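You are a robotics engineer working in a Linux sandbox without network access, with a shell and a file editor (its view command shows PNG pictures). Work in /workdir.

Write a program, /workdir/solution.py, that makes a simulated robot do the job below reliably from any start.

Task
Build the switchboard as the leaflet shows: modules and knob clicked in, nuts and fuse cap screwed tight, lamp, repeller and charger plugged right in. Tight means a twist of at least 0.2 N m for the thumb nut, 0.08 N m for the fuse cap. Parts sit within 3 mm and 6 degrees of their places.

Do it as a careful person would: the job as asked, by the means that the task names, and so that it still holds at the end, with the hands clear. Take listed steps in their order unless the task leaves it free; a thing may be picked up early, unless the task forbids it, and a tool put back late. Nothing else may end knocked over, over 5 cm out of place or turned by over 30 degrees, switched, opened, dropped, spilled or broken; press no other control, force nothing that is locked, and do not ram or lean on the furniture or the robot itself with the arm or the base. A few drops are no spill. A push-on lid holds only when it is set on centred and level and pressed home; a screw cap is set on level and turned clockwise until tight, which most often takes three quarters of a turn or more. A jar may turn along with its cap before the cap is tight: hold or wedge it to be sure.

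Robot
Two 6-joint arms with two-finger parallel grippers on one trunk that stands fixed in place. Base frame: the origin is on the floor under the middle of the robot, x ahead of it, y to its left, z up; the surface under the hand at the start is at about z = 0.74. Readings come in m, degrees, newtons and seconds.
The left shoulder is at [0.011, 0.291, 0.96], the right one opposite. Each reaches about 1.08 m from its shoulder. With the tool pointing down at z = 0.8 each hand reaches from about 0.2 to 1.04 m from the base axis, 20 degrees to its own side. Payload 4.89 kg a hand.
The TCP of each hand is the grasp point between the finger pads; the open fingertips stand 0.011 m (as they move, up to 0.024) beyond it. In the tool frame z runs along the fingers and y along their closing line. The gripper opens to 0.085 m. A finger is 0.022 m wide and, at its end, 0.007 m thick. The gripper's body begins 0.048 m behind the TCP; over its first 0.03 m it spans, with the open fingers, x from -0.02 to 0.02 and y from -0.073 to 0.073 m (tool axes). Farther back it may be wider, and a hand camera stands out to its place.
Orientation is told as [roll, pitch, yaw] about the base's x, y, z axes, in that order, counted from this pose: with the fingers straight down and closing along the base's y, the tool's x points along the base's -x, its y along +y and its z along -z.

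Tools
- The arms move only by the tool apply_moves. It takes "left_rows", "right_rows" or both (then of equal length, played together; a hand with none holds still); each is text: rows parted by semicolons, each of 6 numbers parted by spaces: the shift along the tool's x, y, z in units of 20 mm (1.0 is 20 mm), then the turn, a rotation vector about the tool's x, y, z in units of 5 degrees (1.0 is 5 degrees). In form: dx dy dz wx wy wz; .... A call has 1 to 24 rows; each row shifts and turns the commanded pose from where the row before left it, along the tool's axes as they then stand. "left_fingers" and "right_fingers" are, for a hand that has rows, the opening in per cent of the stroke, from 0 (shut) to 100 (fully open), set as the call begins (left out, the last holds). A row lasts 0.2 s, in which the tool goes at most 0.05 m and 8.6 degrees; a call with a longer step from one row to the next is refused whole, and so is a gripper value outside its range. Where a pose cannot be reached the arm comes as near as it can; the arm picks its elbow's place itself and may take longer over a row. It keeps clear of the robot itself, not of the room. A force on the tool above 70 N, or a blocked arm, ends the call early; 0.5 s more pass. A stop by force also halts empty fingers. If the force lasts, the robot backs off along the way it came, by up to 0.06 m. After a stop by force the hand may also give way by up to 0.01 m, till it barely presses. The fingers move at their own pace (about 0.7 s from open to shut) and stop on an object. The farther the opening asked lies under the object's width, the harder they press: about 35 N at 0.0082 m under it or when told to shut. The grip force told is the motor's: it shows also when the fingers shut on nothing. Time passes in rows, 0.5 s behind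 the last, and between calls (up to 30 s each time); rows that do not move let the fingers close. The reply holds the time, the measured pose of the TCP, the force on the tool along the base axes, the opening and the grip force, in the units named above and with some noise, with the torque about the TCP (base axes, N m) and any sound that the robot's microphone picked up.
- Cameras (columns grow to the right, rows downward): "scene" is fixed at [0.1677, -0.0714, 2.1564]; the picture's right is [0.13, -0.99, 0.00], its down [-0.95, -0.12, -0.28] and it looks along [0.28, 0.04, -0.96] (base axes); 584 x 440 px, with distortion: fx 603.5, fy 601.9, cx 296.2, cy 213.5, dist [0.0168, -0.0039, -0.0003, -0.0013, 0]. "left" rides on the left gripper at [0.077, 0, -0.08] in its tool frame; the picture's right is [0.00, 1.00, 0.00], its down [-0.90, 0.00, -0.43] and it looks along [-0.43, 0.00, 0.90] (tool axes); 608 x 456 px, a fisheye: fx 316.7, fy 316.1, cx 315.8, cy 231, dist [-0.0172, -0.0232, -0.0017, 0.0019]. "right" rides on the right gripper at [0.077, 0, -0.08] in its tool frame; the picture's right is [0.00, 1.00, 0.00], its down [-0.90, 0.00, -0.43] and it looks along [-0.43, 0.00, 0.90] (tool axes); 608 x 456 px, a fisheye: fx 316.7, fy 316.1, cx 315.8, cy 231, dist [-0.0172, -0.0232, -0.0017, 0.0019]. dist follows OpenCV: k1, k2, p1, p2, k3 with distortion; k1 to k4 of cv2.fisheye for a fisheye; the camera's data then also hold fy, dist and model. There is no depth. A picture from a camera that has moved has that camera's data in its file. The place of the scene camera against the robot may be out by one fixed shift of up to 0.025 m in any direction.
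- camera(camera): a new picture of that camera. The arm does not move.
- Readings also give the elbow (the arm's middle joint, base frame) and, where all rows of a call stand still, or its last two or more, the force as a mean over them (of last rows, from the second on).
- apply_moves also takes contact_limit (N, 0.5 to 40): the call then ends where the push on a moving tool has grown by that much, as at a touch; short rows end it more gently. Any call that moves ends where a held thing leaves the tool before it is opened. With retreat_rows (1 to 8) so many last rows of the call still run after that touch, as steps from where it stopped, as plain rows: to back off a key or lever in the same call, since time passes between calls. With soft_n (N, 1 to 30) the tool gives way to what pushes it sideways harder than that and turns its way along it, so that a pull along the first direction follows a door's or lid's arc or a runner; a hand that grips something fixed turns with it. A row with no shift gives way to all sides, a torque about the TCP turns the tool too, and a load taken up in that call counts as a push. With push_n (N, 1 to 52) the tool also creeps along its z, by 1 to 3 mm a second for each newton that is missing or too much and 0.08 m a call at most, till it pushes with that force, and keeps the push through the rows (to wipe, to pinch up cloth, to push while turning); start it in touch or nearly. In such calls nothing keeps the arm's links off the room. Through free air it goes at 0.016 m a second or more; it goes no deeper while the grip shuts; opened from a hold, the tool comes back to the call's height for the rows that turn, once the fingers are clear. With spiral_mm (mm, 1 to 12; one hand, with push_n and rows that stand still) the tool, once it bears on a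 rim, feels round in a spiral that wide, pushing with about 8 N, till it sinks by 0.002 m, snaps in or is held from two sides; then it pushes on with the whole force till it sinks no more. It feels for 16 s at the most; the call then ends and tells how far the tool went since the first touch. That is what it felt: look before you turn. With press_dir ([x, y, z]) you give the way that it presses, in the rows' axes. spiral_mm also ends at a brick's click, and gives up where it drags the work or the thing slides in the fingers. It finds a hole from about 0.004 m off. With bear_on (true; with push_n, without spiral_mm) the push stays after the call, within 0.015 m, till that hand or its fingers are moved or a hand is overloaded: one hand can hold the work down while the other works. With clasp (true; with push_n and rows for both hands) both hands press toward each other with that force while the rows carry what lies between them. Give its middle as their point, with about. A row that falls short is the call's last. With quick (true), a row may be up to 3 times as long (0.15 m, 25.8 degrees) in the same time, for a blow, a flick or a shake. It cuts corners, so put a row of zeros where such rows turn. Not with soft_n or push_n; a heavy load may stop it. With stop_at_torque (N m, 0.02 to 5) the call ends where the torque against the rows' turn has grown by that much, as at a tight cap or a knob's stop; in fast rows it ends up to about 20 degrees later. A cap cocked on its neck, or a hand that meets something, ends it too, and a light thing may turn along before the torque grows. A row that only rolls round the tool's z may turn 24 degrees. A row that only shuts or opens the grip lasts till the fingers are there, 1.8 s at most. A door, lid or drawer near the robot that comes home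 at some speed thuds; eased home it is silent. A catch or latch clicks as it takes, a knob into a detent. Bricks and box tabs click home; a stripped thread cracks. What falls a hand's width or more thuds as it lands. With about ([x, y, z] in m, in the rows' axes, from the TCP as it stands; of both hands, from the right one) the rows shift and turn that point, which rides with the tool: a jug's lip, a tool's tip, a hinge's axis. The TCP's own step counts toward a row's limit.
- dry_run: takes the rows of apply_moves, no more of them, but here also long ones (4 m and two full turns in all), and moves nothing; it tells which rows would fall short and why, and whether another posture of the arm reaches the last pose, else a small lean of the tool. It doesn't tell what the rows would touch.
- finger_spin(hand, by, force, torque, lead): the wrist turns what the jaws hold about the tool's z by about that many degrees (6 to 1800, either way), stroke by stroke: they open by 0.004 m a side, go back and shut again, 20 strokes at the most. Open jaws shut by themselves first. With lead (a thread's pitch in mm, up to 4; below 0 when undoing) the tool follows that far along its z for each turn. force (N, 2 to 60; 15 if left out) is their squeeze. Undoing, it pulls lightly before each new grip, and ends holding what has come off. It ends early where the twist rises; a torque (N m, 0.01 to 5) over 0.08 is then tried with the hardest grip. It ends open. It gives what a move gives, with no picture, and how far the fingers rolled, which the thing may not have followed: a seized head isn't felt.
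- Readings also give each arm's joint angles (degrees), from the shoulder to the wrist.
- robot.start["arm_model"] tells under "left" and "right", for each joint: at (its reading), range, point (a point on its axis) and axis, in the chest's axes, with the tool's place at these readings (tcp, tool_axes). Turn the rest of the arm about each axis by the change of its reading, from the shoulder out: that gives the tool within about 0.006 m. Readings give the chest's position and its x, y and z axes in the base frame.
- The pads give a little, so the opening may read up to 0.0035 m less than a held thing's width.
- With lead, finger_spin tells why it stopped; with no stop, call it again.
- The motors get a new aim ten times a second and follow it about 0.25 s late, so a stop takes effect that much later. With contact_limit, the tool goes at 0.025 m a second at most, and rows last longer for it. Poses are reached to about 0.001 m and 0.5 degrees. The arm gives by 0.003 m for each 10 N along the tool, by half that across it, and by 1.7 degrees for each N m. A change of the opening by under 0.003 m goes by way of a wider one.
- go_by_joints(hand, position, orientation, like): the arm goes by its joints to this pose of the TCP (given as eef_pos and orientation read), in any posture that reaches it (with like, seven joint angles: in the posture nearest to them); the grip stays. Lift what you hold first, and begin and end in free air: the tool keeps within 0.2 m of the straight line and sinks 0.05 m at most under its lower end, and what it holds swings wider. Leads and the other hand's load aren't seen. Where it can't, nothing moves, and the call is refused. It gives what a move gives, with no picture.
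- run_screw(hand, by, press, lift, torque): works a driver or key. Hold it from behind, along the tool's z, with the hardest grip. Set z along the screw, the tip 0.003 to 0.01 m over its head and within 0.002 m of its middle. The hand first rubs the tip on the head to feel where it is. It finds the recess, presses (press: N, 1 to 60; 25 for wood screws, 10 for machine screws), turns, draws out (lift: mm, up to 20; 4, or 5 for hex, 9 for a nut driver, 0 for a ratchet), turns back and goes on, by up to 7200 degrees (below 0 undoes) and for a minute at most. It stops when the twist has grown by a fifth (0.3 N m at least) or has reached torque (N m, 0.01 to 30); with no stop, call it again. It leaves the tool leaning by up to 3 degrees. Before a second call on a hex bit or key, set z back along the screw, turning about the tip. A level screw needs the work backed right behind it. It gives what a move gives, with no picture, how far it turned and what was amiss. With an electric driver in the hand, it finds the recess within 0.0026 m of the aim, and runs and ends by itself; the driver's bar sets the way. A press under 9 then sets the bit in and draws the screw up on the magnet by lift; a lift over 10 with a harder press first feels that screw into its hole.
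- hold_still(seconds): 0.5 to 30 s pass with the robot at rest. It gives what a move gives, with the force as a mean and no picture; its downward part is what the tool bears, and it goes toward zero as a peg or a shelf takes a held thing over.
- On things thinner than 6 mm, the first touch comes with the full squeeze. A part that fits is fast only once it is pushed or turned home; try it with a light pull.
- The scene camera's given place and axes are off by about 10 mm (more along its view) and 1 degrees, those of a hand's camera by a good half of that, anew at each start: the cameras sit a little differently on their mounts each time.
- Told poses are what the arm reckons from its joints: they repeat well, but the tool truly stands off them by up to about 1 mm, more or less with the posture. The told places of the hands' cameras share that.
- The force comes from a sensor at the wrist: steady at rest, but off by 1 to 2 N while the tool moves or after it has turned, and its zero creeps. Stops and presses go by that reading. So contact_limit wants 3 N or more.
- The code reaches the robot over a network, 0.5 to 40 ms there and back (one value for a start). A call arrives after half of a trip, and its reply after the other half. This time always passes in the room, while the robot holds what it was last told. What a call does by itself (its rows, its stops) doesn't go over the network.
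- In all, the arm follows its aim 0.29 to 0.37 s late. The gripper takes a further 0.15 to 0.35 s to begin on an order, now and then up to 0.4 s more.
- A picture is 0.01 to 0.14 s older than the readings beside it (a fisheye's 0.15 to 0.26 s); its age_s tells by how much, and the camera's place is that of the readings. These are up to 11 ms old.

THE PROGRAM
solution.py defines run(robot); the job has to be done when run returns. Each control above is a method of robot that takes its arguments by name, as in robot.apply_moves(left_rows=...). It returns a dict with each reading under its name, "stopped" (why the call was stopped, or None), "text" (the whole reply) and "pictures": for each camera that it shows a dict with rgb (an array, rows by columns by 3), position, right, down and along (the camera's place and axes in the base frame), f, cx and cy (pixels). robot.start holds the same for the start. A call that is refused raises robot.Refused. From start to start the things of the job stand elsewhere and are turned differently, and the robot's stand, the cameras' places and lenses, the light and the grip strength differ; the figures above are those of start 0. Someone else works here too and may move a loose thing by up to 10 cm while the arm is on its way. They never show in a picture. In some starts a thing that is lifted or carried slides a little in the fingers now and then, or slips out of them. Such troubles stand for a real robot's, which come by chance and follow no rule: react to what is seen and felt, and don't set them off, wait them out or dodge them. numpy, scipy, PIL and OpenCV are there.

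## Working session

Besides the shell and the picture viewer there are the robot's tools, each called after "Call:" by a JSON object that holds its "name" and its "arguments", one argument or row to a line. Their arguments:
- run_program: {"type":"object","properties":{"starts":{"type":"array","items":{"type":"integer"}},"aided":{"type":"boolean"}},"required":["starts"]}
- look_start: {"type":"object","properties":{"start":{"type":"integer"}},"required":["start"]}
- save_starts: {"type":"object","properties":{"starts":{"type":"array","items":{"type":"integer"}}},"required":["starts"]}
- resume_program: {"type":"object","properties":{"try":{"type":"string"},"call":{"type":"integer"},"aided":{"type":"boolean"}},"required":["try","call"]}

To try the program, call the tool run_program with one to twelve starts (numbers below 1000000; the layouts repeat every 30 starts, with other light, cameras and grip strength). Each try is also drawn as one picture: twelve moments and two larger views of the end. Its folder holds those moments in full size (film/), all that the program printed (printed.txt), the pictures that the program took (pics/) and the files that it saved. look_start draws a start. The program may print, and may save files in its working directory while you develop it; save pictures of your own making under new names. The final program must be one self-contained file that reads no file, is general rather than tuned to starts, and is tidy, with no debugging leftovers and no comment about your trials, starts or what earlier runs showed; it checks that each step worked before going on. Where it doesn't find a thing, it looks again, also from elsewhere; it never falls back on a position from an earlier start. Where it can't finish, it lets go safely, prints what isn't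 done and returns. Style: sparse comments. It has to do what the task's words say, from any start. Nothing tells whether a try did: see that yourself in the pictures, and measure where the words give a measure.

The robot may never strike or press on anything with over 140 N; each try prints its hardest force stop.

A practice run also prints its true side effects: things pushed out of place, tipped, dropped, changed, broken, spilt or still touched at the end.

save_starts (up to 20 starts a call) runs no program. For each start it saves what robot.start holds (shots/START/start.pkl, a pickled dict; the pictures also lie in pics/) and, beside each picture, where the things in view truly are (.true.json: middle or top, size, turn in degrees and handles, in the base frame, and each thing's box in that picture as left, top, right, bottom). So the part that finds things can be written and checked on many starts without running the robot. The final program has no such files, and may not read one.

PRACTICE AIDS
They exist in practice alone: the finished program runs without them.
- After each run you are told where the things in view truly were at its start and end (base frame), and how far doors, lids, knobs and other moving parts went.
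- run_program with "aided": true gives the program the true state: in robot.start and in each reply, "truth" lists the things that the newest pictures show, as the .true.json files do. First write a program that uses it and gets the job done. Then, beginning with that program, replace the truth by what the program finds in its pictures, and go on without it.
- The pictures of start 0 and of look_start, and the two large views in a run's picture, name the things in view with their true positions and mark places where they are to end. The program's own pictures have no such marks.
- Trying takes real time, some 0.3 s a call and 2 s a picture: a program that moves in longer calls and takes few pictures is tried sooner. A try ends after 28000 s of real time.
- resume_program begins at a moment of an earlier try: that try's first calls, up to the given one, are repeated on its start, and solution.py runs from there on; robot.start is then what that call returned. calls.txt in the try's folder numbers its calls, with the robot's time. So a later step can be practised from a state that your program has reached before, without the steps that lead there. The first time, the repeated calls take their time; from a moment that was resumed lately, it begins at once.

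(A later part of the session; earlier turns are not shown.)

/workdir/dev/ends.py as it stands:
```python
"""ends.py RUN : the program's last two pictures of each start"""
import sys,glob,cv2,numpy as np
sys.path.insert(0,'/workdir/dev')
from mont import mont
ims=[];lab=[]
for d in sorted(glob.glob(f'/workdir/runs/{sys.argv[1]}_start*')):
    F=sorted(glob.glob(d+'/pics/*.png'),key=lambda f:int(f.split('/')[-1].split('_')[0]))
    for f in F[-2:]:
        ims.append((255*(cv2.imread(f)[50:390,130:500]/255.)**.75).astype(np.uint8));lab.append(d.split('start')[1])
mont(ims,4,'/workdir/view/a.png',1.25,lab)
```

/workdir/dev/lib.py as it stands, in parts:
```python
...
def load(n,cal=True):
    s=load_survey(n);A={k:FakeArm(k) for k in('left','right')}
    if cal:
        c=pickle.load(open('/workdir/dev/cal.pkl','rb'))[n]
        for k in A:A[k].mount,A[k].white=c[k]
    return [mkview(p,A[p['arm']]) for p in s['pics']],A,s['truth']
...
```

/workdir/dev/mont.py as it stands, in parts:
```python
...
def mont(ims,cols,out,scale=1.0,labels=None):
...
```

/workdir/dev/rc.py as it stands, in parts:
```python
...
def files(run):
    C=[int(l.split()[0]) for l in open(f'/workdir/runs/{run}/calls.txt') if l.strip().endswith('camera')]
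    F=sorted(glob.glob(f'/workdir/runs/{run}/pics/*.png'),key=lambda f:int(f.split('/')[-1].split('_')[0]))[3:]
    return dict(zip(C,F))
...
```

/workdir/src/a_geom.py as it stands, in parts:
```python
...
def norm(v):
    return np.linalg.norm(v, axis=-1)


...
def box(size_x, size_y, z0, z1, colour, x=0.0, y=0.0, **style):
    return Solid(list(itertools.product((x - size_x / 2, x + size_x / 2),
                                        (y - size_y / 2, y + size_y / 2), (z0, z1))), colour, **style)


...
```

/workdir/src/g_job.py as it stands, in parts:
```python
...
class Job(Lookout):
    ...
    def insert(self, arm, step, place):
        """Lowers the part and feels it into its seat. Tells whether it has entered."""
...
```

```bash
cd /workdir; python dev/ends.py 048; cat dev/rc.py; cat dev/fuses.py; cat dev/mont.py; cat src/f_look.py
```

```text
"""rc.py RUN_startS cols scale x0,y0,x1,y1 call ...  raw pictures of a clean run by call number"""
from lib import *
def files(run):
    C=[int(l.split()[0]) for l in open(f'/workdir/runs/{run}/calls.txt') if l.strip().endswith('camera')]
    F=sorted(glob.glob(f'/workdir/runs/{run}/pics/*.png'),key=lambda f:int(f.split('/')[-1].split('_')[0]))[3:]
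    return dict(zip(C,F))
if __name__=='__main__':
    F=files(sys.argv[1]);x0,y0,x1,y1=map(int,sys.argv[4].split(','))
    mont([gam(cv2.imread(F[int(c)]))[y0:y1,x0:x1] for c in sys.argv[5:]],int(sys.argv[2]),'/workdir/view/a.png',float(sys.argv[3]),sys.argv[5:])
"""the fuse module as seen just before the cap step"""
from pv import *
ims=[]
for f in sorted(glob.glob(f'/workdir/runs/{sys.argv[1]}*/pics.pkl')):
    run=f.split('/')[-2];P=pics(run);C=pickle.load(open(f'/workdir/runs/{run}/chk.pkl','rb'))
    j=state(run,'s15');c=j.bench.the(FUSE).centre
    for p in [p for p in P if p['call']<=C['s14']['n']][-1:]+[p for p in P if p['call']>C['s15']['n']][:2]:
        v=pview(p);u=v.project(c);s=4;n=220
        im=gam(cv2.warpAffine(v.rgb[...,::-1].copy(),np.array([[s,0,n/2-s*u[0]],[0,s,n/2-s*u[1]]]),(n,n),flags=cv2.INTER_CUBIC)).copy();cv2.putText(im,run[9:],(2,14),0,.5,(0,255,255));ims.append(im)
while len(ims)%6:ims.append(ims[0]*0)
cv2.imwrite('/workdir/view/a.png',np.vstack([np.hstack(ims[i:i+6]) for i in range(0,len(ims),6)]))
import sys,cv2,numpy as np
def mont(ims,cols,out,scale=1.0,labels=None):
    ims=[cv2.imread(i) if isinstance(i,str) else i for i in ims]
    ims=[cv2.resize(i,None,fx=scale,fy=scale,interpolation=cv2.INTER_CUBIC) if scale!=1 else i.copy() for i in ims]
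    h=max(i.shape[0] for i in ims);w=max(i.shape[1] for i in ims)
    rows=(len(ims)+cols-1)//cols
    M=np.zeros((rows*h,cols*w,3),np.uint8)
    for k,i in enumerate(ims):
        if i.ndim==2: i=cv2.cvtColor(i,cv2.COLOR_GRAY2BGR)
        if labels: cv2.putText(i,str(labels[k]),(4,16),0,0.55,(0,255,255),1)
        M[k//cols*h:k//cols*h+i.shape[0],k%cols*w:k%cols*w+i.shape[1]]=i
    cv2.imwrite(out,M)
if __name__=='__main__':
    mont(sys.argv[4:],int(sys.argv[1]),sys.argv[3],float(sys.argv[2]),[f.split('/')[-1][:-4] for f in sys.argv[4:]])


# ---------------------------------------------------------------- looking round

LEFT_STATIONS = [camera_at((x, y, BENCH_Z + 0.35), 0, 78) for x, y in ((0.62, 0), (0.62, 0.32), (0.4, 0.32), (0.4, 0))]
RIGHT_STATIONS = [camera_at((x, y, BENCH_Z + 0.29), 0, 76 if x < 0.7 else 68)
                  for x, y in ((0.36, -0.4), (0.55, -0.4), (0.74, -0.4), (0.74, -0.2), (0.55, -0.2), (0.36, -0.2))]


class Lookout:
    """Takes the hand cameras round and keeps the knowledge of the bench up to date."""

    def __init__(self, robot):
        self.robot, self.bench = robot, Bench()
        self.left, self.right = Arm(robot, 'left'), Arm(robot, 'right')
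        self.doubts, self.struck_out, self.phantoms = [], [], []
        self.box_in_doubt, self.noted, self.bar = False, None, GOOD_MATCH

    def go(self, arm, goal, opening=None):
        for _ in range(2):
            if not arm.send(self.bench.route(arm, goal, opening or 0) + [goal] * 2, opening):
                raise Trouble(arm.reply['stopped'])
            arm.aim = arm.tool.copy()
            if gap(arm.tool, goal)[0] < 6 * MM:
                return
        raise Trouble('the arm fell short')

    def look_from(self, arm, T):
        self.go(arm, T, STROKE)
        return arm.look()

    def park(self, arm):
        self.go(arm, tool_at((0.4, 0.5 if arm is self.left else -0.34, 1.05)))

    def viewpoint(self, arm, point, yaws, distance):
        balls = hand_balls(round(STROKE), 0)
        for extra, yaw, dip in itertools.product((0, 0.02, 0.05, 0.09), yaws, (60, 48, 75, 38)):
            T = camera_on(point, distance + extra, yaw, dip)
            if (moved(T, balls)[:, 2].min() > BENCH_Z + 0.085
                    and self.bench.strain(arm, T, balls, self.bench.things, 0.012) is not None):
                return T, yaw
        raise Trouble('no place to look from')

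    def viewpoints(self, arm, point, distance):
        ahead = heading(point - arm.base)
        first, yaw = self.viewpoint(arm, point, ahead + np.array([45, 0, 90, -30, -60]), distance)
        second, _ = self.viewpoint(arm, point, yaw + np.array([-90, -70, -120, 90, -45, 45]), distance)
        return first, second

    def look_at(self, arm, point, distance):
        return [self.look_from(arm, T) for T in self.viewpoints(arm, point, distance)]

    def calibrate(self, arm, views):
        """Finds how the camera sits on the hand, from the box seen from three sides."""
        case = self.bench.the(BOX)
        ahead = heading(case.centre - arm.base)
        for yaws in ((-90, -60, -30), (0, -15, 15), (90, 60, 30)):
            views = [self.look_from(arm, self.viewpoint(arm, case.centre, ahead + np.array(yaws), 0.23)[0])] + views
        for reaches in ((12, 8, 5, 3), (3, 3)):
            start = on_bench(case.pose)
            case.pose, support = fit(case.shape, start, views, (3, 3, 0.3, 0.1, 0.1, 2), reaches, mount=True)
            find_fingers(views)
            tell_from_twin(case, views, [])
        case.pose = on_bench(case.pose)
        return support > 0.5

    def scan(self, arm, stations, earlier=None):
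        bench, mount = self.bench, arm.mount
        for offset in (shift(), shift(0.08, -0.04, 0.07), shift(0.03, 0.06, 0.03)):
            with contextlib.suppress(Trouble):
                arm.mount = mount
                views = [self.look_from(arm, offset @ T) for T in stations]
                find_fingers(views)
                arm.white = bench_colour(views)
                if earlier:
                    bench.low = bench_corner(earlier + views, bench.low)
                else:
                    bench.things = [find_leaflet(views)]
                    bench.things += find([BOX], views, bench.things, bench.low, bench.high)
                if bench.the(BOX) and self.calibrate(arm, views):
                    self.park(arm)
                    return views
        raise Trouble('there is no good sight of the box')

    def survey(self):
        def found(kinds, views):
            return find(kinds, views, bench.things, bench.low, bench.high)

        bench = self.bench
        wide = self.scan(self.left, LEFT_STATIONS)
        near = self.scan(self.right, RIGHT_STATIONS, wide)
        bench.things += found([COVER, GRID], wide)
        higher = [up(T, 60) for T in RIGHT_STATIONS]
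        bench.things += found([TRAY], near) or found([TRAY], self.scan(self.right, higher, wide))
        bench.things += found([step.kind for step in STEPS if not step.kind.large], near)

    def review(self, arm, point):
        """Looks round a point: strikes out what is gone from there and looks for what is missing."""
        bench, large = self.bench, arm is self.left
        views = self.look_at(arm, np.r_[point[:2], BENCH_Z], 0.36 if large else 0.29)
        for thing in bench.loose():
            seen = best_views(views, thing.centre, 2)
            if thing.kind.large == large and len(seen) == 2 and norm((thing.centre - point)[:2]) < 0.15:
                if judge(thing, seen, bench.but(thing))[1] < 0.15:
                    bench.things.remove(thing)
        low, high = np.clip(around(point), bench.low, bench.high)
        for any_way in (False, True):
            wanted = [kind for kind in bench.missing().elements() if kind.large == large]
            bench.things += find(wanted, views, bench.things + self.phantoms, low, high, any_way, self.bar)

    def note_box(self, arm):
        """Keeps views of the box as it is now, so as to tell later what has come to lie on it."""
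        case = self.bench.the(BOX)
        views = self.look_at(arm, case.centre, 0.36 if arm is self.left else 0.27)
        self.sight_box(views)
        self.noted = views, case.pose

    def search_box(self, arm, step):
        """Looks for a step's part on the box and close by it."""
        bench, case = self.bench, self.bench.the(BOX)
        unsure = [t for t in bench.loose() if t.kind is step.kind and bench.over_box(t)]
        bench.things = bench.but(*unsure)
        if bench.missing()[step.kind]:
            earlier, then = self.noted
            views = [self.look_from(arm, case.pose @ inverse(then) @ view.tool) for view in earlier]
            if not step.kind.large:
                self.sight_box(views)
            views = [Change(view, before, case.pose @ inverse(then)) for view, before in zip(views, earlier)]
            hints = [t.pose for t in unsure] + [up(case.pose @ seat_of(step), step.entry * s) for s in (0, 0.5, 1)]
            if thing := find_fallen(step.kind, views, bench.things, *around(case.centre), hints):
                bench.things.insert(0, thing)

    def strike_out(self, thing):
        """Gives up a thing's place. What fails twice at one spot only looks like it from afar."""
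        self.bench.things.remove(thing)
        self.doubts.append(thing.centre)
        again = any(norm(t.centre - thing.centre) < 0.01 for t in self.struck_out)
        (self.phantoms if again else self.struck_out).append(thing)

    def study(self, arm, thing):
        """Looks closely at a thing from two sides. Gives the views, or None if it isn't there."""
        others, spot = self.bench.but(thing), thing.centre
        try:
            views = self.look_at(arm, spot, 0.24 if thing.kind.large else 0.19)
        except Trouble:
            return self.strike_out(thing)
        grounded, rivals = not self.bench.over_box(thing), [thing]
        if grounded and thing.kind is FUSE and (afresh := find_fuse(views, others, *around(spot, 0.05))):
            rivals = afresh[:1] + rivals * bool(thing.tilt < 20)
        rivals = [refine(rival, views, others) for rival in rivals]
        if grounded and thing.kind is not FUSE:
            masks = {view: unexplained(view, others) for view in views}
            search = [thing.kind], views, masks, others, [on_ground(others, spot, thing.foot - BENCH_Z)]
            span = 0.06 if thing.kind.large else 0.015
            rivals += guesses(*search, span)
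            if max(rivals, key=lambda t: t.merit).support < 0.55:
                rivals += guesses(*search, span, True)
        if not (rivals := plausible(rivals, self.bar)):
            return self.strike_out(thing)
        thing.pose = rivals[0].pose
        if thing.kind in (KNOB, CAP) and 50 < thing.tilt < 130:
            for end in heading(thing.pose[:3, 2]) + np.array([0, 180]):
                with contextlib.suppress(Trouble):
                    T, _ = self.viewpoint(arm, thing.centre, (end, end - 35, end + 35), 0.19)
                    views.append(self.look_from(arm, T))
        tell_from_twin(thing, views, others)
        thing.square_up(self.bench.the(BOX))
        if thing.kind is FUSE:
            thing.pose = shift(z=np.clip(on_ground(others, thing.centre)[2] - thing.foot, 0, 2 * MM)) @ thing.pose
        return views

    def locate(self, arm, kind):
        side = np.sign(arm.base[1])
        places = [self.bench.the(BOX).centre, *plane((0.6, 0.4, 0.8), side * np.array([0.25, 0.45, 0.05, -0.15]),
                                                     BENCH_Z).transpose(1, 0, 2).reshape(-1, 3)]
        for _ in range(30):
            thing = next((t for t in self.bench.loose() if t.kind is kind), None)
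            if self.doubts or (places and not thing):
                with contextlib.suppress(Trouble):
                    self.review(arm, (self.doubts or places).pop(0))
            elif thing and (views := self.study(arm, thing)):
                return thing, views
        self.phantoms, self.bar = [], FAIR_MATCH
        raise Trouble(f'the {kind.name} is not to be found')

    def sight_box(self, views, *in_front):
        whole = self.bench.assembly()
        T, support = fit(whole.shape, whole.pose, views, (3, 3, 1, 0.01, 0.01, 1), (12, 8, 5, 3), in_front)
        self.box_in_doubt = support < 0.35
        if self.box_in_doubt:
            raise Trouble('the box is not where it was')
        self.bench.move_box(T)

    def find_box(self, arm):
        bench, whole = self.bench, self.bench.assembly()
        views = self.look_at(arm, whole.centre, 0.38)
        others = [t for t in bench.things if t.seat is None]
        for found in find([whole.kind], views, others, *around(whole.centre)):
            bench.move_box(on_bench(found.pose))
        self.sight_box(self.look_at(arm, bench.the(BOX).centre, 0.26))
```

View /workdir/view/a.png

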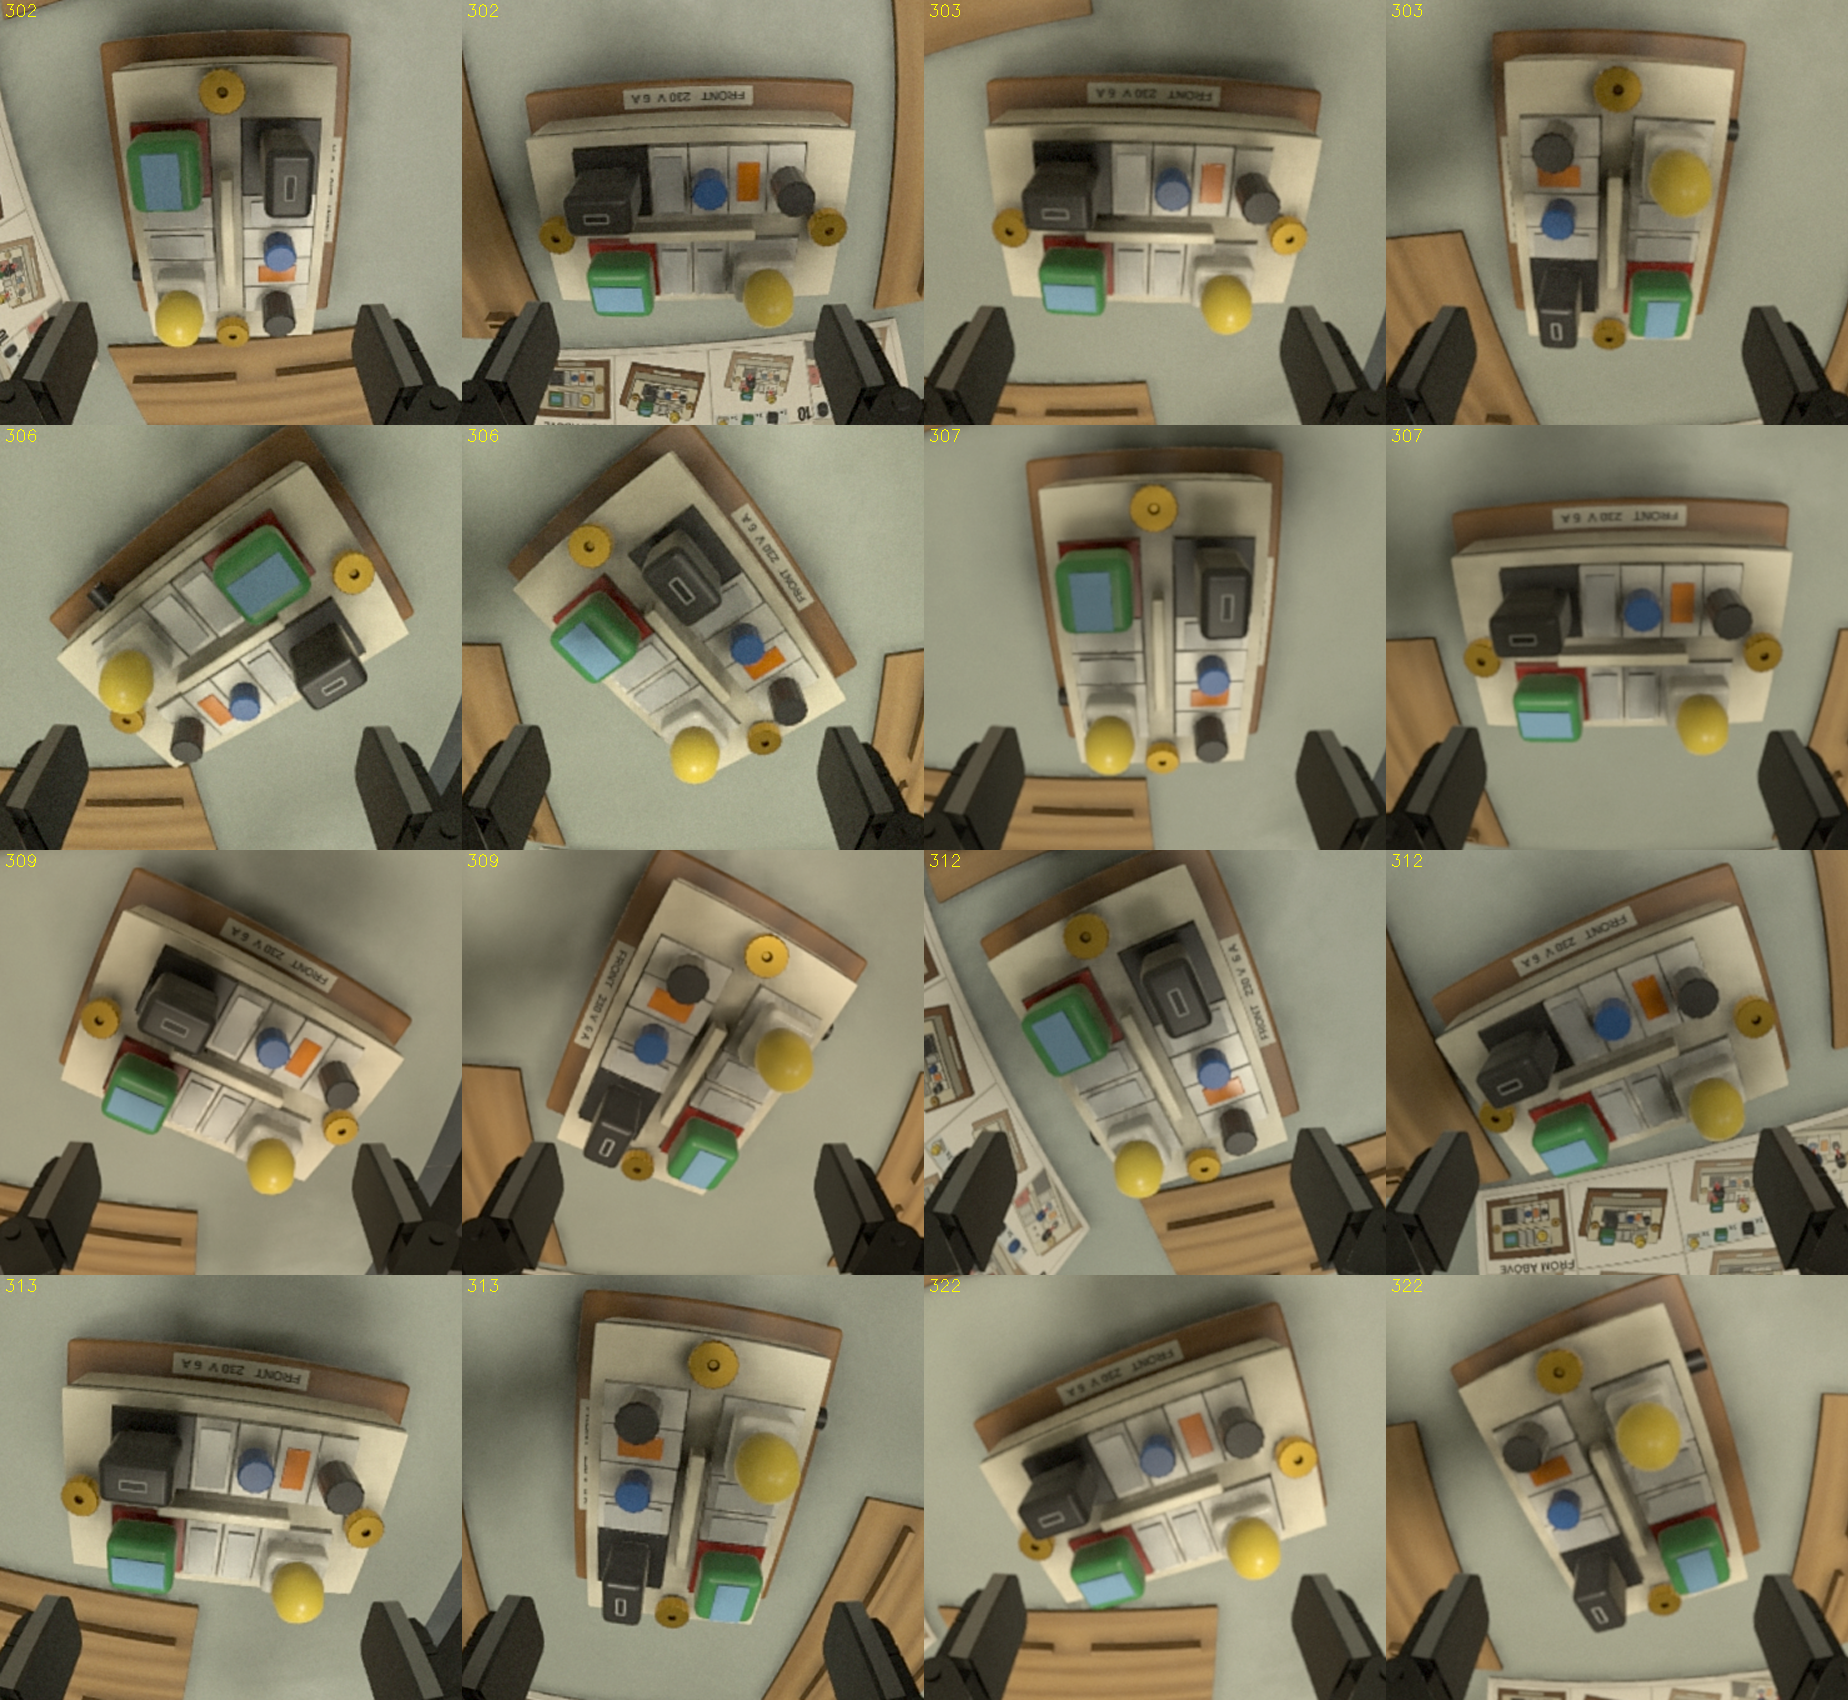

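```bash
cd /workdir && ls runs/048_start313/pics | head -8; cat runs/048_start313/pics/$(ls runs/048_start313/pics | grep json | sed -n 10p); echo
cat > dev/cf.py <<'EOF'
"""fuse holder just before the cap goes on, for clean runs"""
import sys,glob,json,cv2,numpy as np
sys.path.insert(0,'/workdir/dev')
from mont import mont
from rc import files
CAP={'047_start248':(.594,-.026),'047_start250':(.508,-.018),'047_start254':(.478,-.009),'047_start255':(.552,.029),'047_start256':(.625,.011),'047_start258':(.497,.1),'047_start260':(.55,-.003),'047_start263':(.652,.057),
'048_start302':(.616,.102),'048_start303':(.393,-.118),'048_start306':(.475,.054),'048_start307':(.532,.095),'048_start309':(.37,.016),'048_start312':(.641,-.023),'048_start313':(.398,.044),'048_start322':(.536,-.014)}
ims=[];lab=[]
for run,xy in CAP.items():
    F=files(run)
    S=[int(l.split()[0]) for l in open(f'/workdir/runs/{run}/calls.txt') if 'finger_spin' in l]
    first=[s for a,s in zip([0]+S,S) if s-a>8][-1]
    out=[]
    for c in sorted((c for c in F if c<first),reverse=True)[1:]:
        j=json.load(open(F[c][:-4]+'.json'))
        d=np.array([*xy,.833])-j['position'];p=np.array([d@j['right'],d@j['down'],d@j['along']])
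        r=np.hypot(*p[:2]);th=np.arctan2(r,p[2])
        if th<.6 and np.linalg.norm(d)<.17:
            u=np.array([j['cx'],j['cy']])+j['f']*th*p[:2]/r;s=3;n=300
            im=cv2.warpAffine(cv2.imread(F[c]),np.array([[s,0,n/2-s*u[0]],[0,s,n/2-s*u[1]]]),(n,n),flags=cv2.INTER_CUBIC)
            ims.append((255*(im/255.)**.75).astype(np.uint8));lab.append(f'{run[9:]} c{c}/{first}');break
mont(ims,4,'/workdir/view/a.png',1,lab)
EOF
python dev/cf.py; for r in 048_start313 047_start260; do grep finger_spin runs/$r/calls.txt | awk '{printf "%s ",$1}'; echo; done
```

```text
000_left.json
000_left.png
000_right.json
000_right.png
000_scene.json
000_scene.png
002_left.json
002_left.png
{"position": [0.3851, -0.0085, 0.975], "right": [-0.7595, 0.6505, -0.0035], "down": [0.562, 0.6588, 0.5001], "along": [0.3276, 0.3779, -0.866], "f": 316.7, "cx": 315.8, "cy": 231.0, "fy": 316.1, "dist": [-0.0172, -0.0232, -0.0017, 0.0019], "model": "fisheye", "age_s": 0.216}
543 545 547 549 551 553 585 587 589 591 593 595 707 709 711 
422 424 426 428 523 525 527 529 607 609 611 
```

View /workdir/view/a.png

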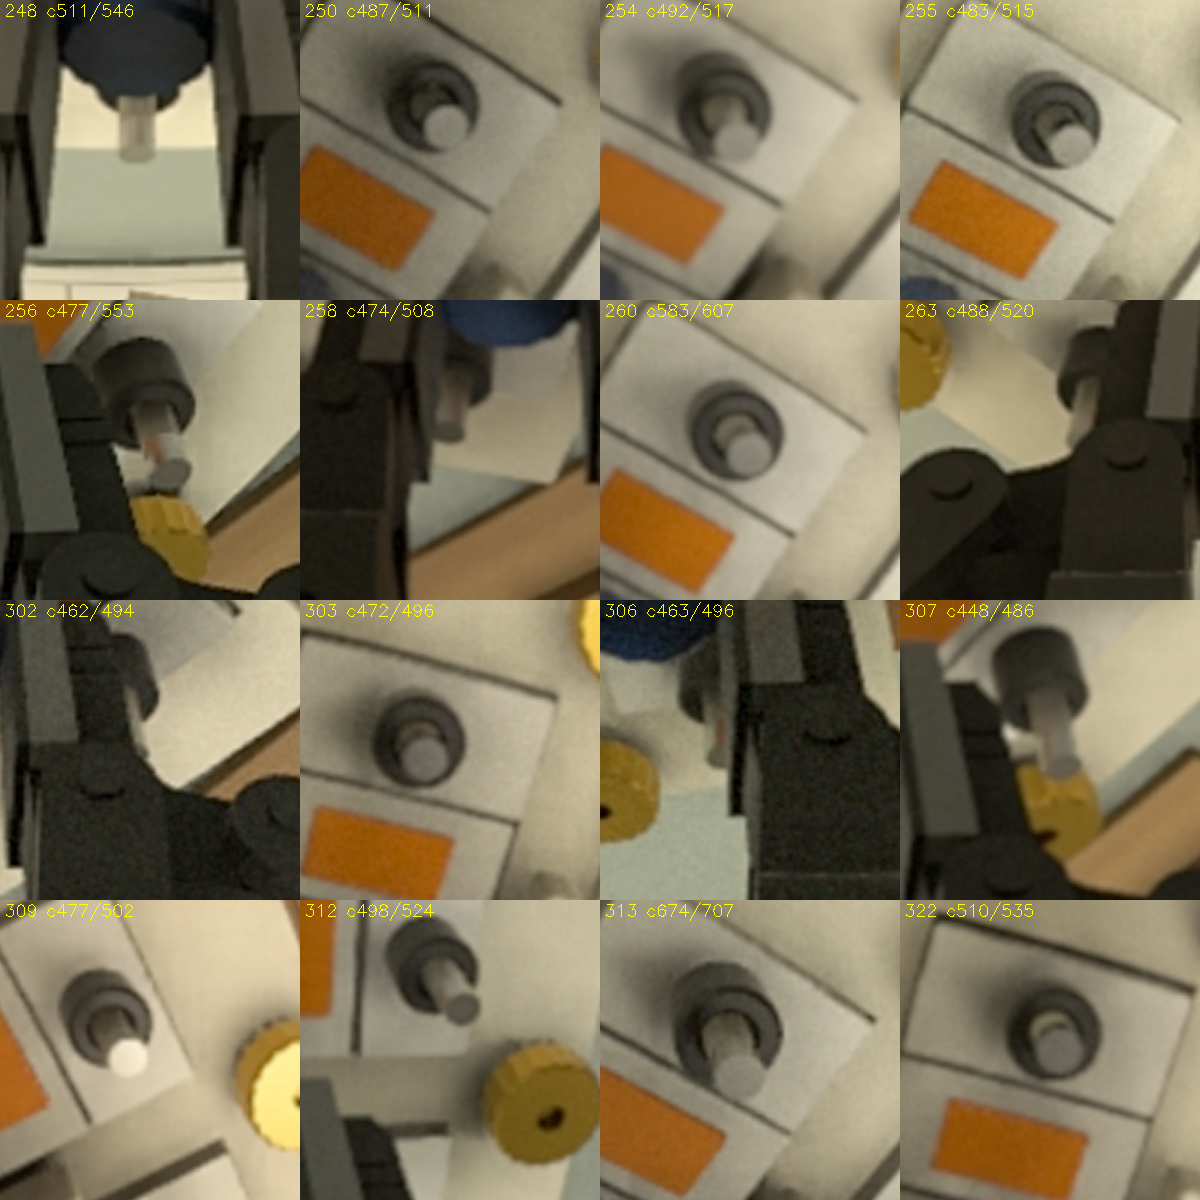

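```bash
cd /workdir && cat > dev/cs.py <<'EOF'
"""overview looks at the box per run: 18 steps have one each; more = a lost part was searched for"""
import sys,glob,json,numpy as np
sys.path.insert(0,'/workdir/dev')
from rc import files
for d in sorted(sum((glob.glob(f'/workdir/runs/{r}_start*') for r in sys.argv[1:]),[])):
    run=d.split('/')[-1];F=files(run);C=sorted(F)
    J={c:json.load(open(F[c][:-4]+'.json')) for c in C}
    aim={c:np.array(J[c]['position'])+np.array(J[c]['along'])*(.36 if 'left' in F[c] else .27) for c in C}
    last=J[C[-1]];p,a=np.array(last['position']),np.array(last['along']);box=p+a*(.81-p[2])/a[2]
    hit=[c for c in C if np.linalg.norm(aim[c][:2]-box[:2])<.014 and abs(aim[c][2]-.777)<.014]
    pairs=[a for a,b in zip(hit,hit[1:]) if C.index(b)==C.index(a)+1]
    print(run,len(pairs),pairs)
EOF
python dev/cs.py 045 046 047 048
```

```text
045_start167 19 [36, 62, 90, 115, 140, 175, 201, 228, 254, 281, 309, 337, 374, 415, 440, 468, 502, 546, 574]
045_start169 19 [36, 64, 90, 115, 140, 168, 194, 238, 265, 293, 320, 348, 386, 422, 449, 477, 511, 557, 593]
045_start171 19 [36, 62, 88, 114, 140, 167, 194, 220, 246, 273, 301, 327, 382, 419, 443, 471, 504, 548, 576]
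045_start172 19 [36, 63, 89, 114, 140, 167, 194, 236, 264, 290, 318, 345, 387, 428, 452, 494, 528, 572, 615]
045_start175 19 [36, 62, 87, 112, 137, 164, 190, 217, 244, 270, 298, 326, 362, 399, 425, 451, 484, 517, 543]
045_start176 19 [36, 62, 88, 113, 138, 164, 191, 217, 243, 270, 298, 326, 362, 398, 423, 450, 484, 528, 554]
045_start178 19 [36, 62, 87, 112, 137, 163, 190, 257, 301, 328, 354, 381, 422, 480, 505, 532, 566, 615, 641]
045_start192 23 [36, 63, 89, 114, 140, 167, 194, 221, 247, 274, 303, 322, 356, 397, 416, 477, 528, 553, 595, 628, 665, 701, 730]
046_start211 20 [36, 54, 88, 115, 141, 166, 195, 221, 281, 308, 335, 363, 389, 425, 462, 487, 514, 548, 595, 621]
046_start214 20 [36, 62, 89, 115, 140, 167, 193, 254, 282, 308, 336, 355, 389, 427, 463, 489, 515, 549, 600, 627]
046_start215 21 [36, 63, 82, 116, 141, 167, 192, 219, 245, 273, 302, 332, 350, 387, 424, 476, 503, 529, 564, 606, 633]
046_start221 19 [36, 63, 88, 115, 142, 170, 196, 223, 249, 277, 305, 333, 369, 405, 430, 456, 490, 559, 587]
046_start234 19 [36, 64, 90, 115, 142, 168, 195, 222, 248, 274, 301, 329, 371, 413, 437, 507, 540, 567, 611]
046_start237 19 [36, 63, 89, 115, 140, 166, 208, 236, 262, 289, 318, 346, 382, 418, 442, 467, 502, 529, 556]
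046_start239 19 [36, 64, 89, 114, 140, 197, 223, 267, 294, 322, 351, 377, 414, 450, 475, 501, 536, 579, 607]
046_start240 19 [36, 62, 87, 114, 140, 166, 212, 238, 265, 292, 320, 347, 383, 420, 445, 472, 505, 536, 579]
047_start248 19 [36, 66, 91, 116, 142, 169, 195, 260, 287, 314, 341, 368, 410, 468, 494, 521, 557, 602, 630]
047_start250 19 [36, 64, 90, 120, 146, 172, 199, 227, 253, 281, 309, 336, 377, 418, 445, 489, 522, 575, 618]
047_start254 20 [36, 55, 89, 115, 140, 168, 195, 221, 263, 290, 316, 343, 370, 406, 442, 467, 494, 528, 555, 582]
047_start255 19 [36, 62, 88, 113, 138, 164, 191, 236, 263, 290, 317, 343, 380, 417, 443, 485, 526, 572, 598]
047_start256 19 [36, 65, 92, 136, 161, 188, 214, 242, 270, 299, 328, 354, 394, 435, 461, 487, 564, 592, 619]
047_start258 20 [36, 62, 88, 131, 157, 183, 227, 253, 280, 306, 335, 361, 397, 433, 459, 485, 519, 562, 589, 634]
047_start260 20 [36, 63, 89, 114, 139, 165, 192, 235, 263, 291, 318, 346, 382, 435, 536, 560, 585, 618, 668, 694]
047_start263 20 [36, 62, 87, 114, 133, 168, 212, 238, 265, 291, 317, 344, 371, 409, 446, 473, 498, 532, 585, 613]
048_start302 19 [36, 63, 89, 114, 141, 167, 194, 222, 248, 276, 303, 330, 379, 421, 446, 472, 505, 551, 577]
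048_start303 19 [36, 62, 104, 130, 156, 183, 210, 236, 263, 290, 319, 347, 384, 422, 447, 474, 507, 551, 579]
048_start306 19 [36, 63, 106, 133, 160, 186, 213, 240, 268, 296, 323, 350, 386, 422, 447, 473, 507, 535, 561]
048_start307 19 [36, 65, 92, 119, 145, 171, 197, 223, 250, 276, 306, 333, 370, 406, 432, 463, 497, 540, 566]
048_start309 19 [36, 63, 88, 114, 140, 167, 193, 220, 246, 274, 302, 329, 369, 427, 454, 479, 513, 556, 583]
048_start312 20 [36, 55, 89, 116, 141, 166, 194, 220, 248, 274, 301, 330, 357, 393, 430, 457, 500, 535, 583, 612]
048_start313 22 [36, 64, 90, 115, 140, 166, 210, 237, 256, 291, 317, 336, 466, 485, 519, 561, 603, 629, 676, 718, 745, 771]
048_start322 20 [36, 63, 88, 113, 140, 167, 193, 235, 260, 285, 314, 342, 360, 396, 442, 467, 512, 546, 590, 632]
```

```bash
cd /workdir && cat > dev/cg.py <<'EOF'
import sys,cv2,numpy as np
sys.path.insert(0,'/workdir/dev')
from rc import files
from mont import mont
ims=[];lab=[]
for run,c in [('047_start254',55),('047_start263',133),('048_start312',55),('048_start313',256),('048_start313',336),('048_start313',485),('048_start322',360)]:
    F=files(run);C=sorted(F);i=C.index(c)
    for k in (i-2,i-1,i,i+2,i+4,i+6):
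        ims.append((255*(cv2.imread(F[C[k]])/255.)**.75).astype(np.uint8));lab.append(f'{run[9:]} c{C[k]}')
mont(ims,6,'/workdir/view/a.png',.5,lab)
EOF
python dev/cg.py
```

```text
(no output)
```

View /workdir/view/a.png

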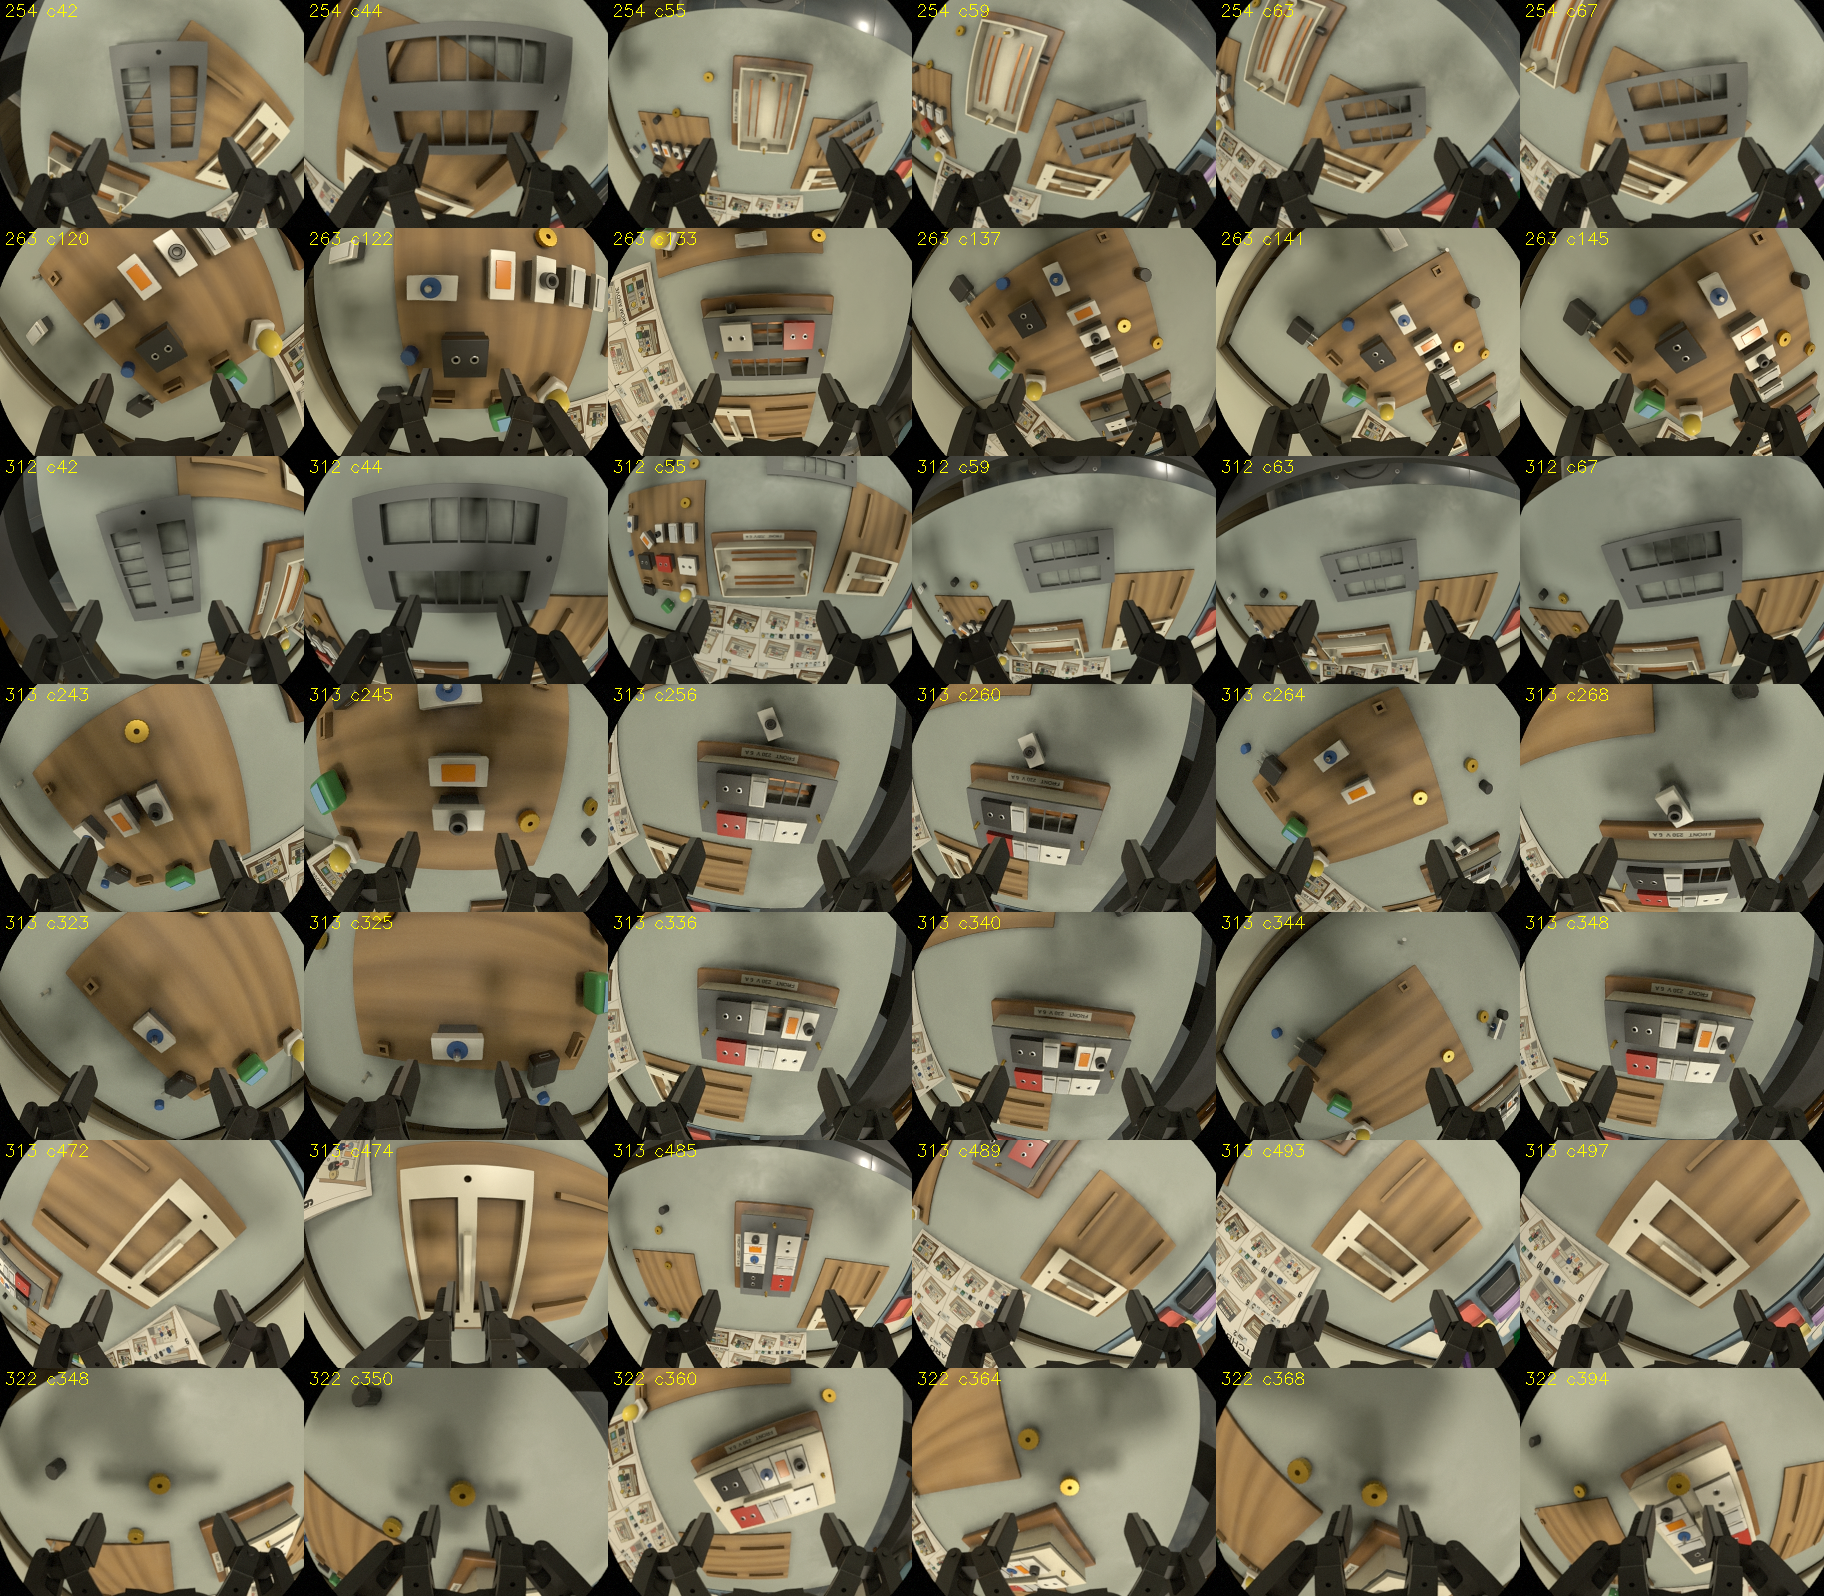

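```bash
cd /workdir && cat > dev/ch.py <<'EOF'
import sys,cv2,numpy as np
sys.path.insert(0,'/workdir/dev')
from rc import files
from mont import mont
run,a,b,out=sys.argv[1],int(sys.argv[2]),int(sys.argv[3]),sys.argv[4]
F=files(run);C=[c for c in sorted(F) if a<=c<=b]
mont([(255*(cv2.imread(F[c])[20:420,90:540]/255.)**.75).astype(np.uint8) for c in C],8,f'/workdir/view/{out}.png',.52,C)
print(len(C))
EOF
python dev/ch.py 048_start313 344 466 a; python dev/ch.py 047_start260 435 536 b
```

```text
32
25
```

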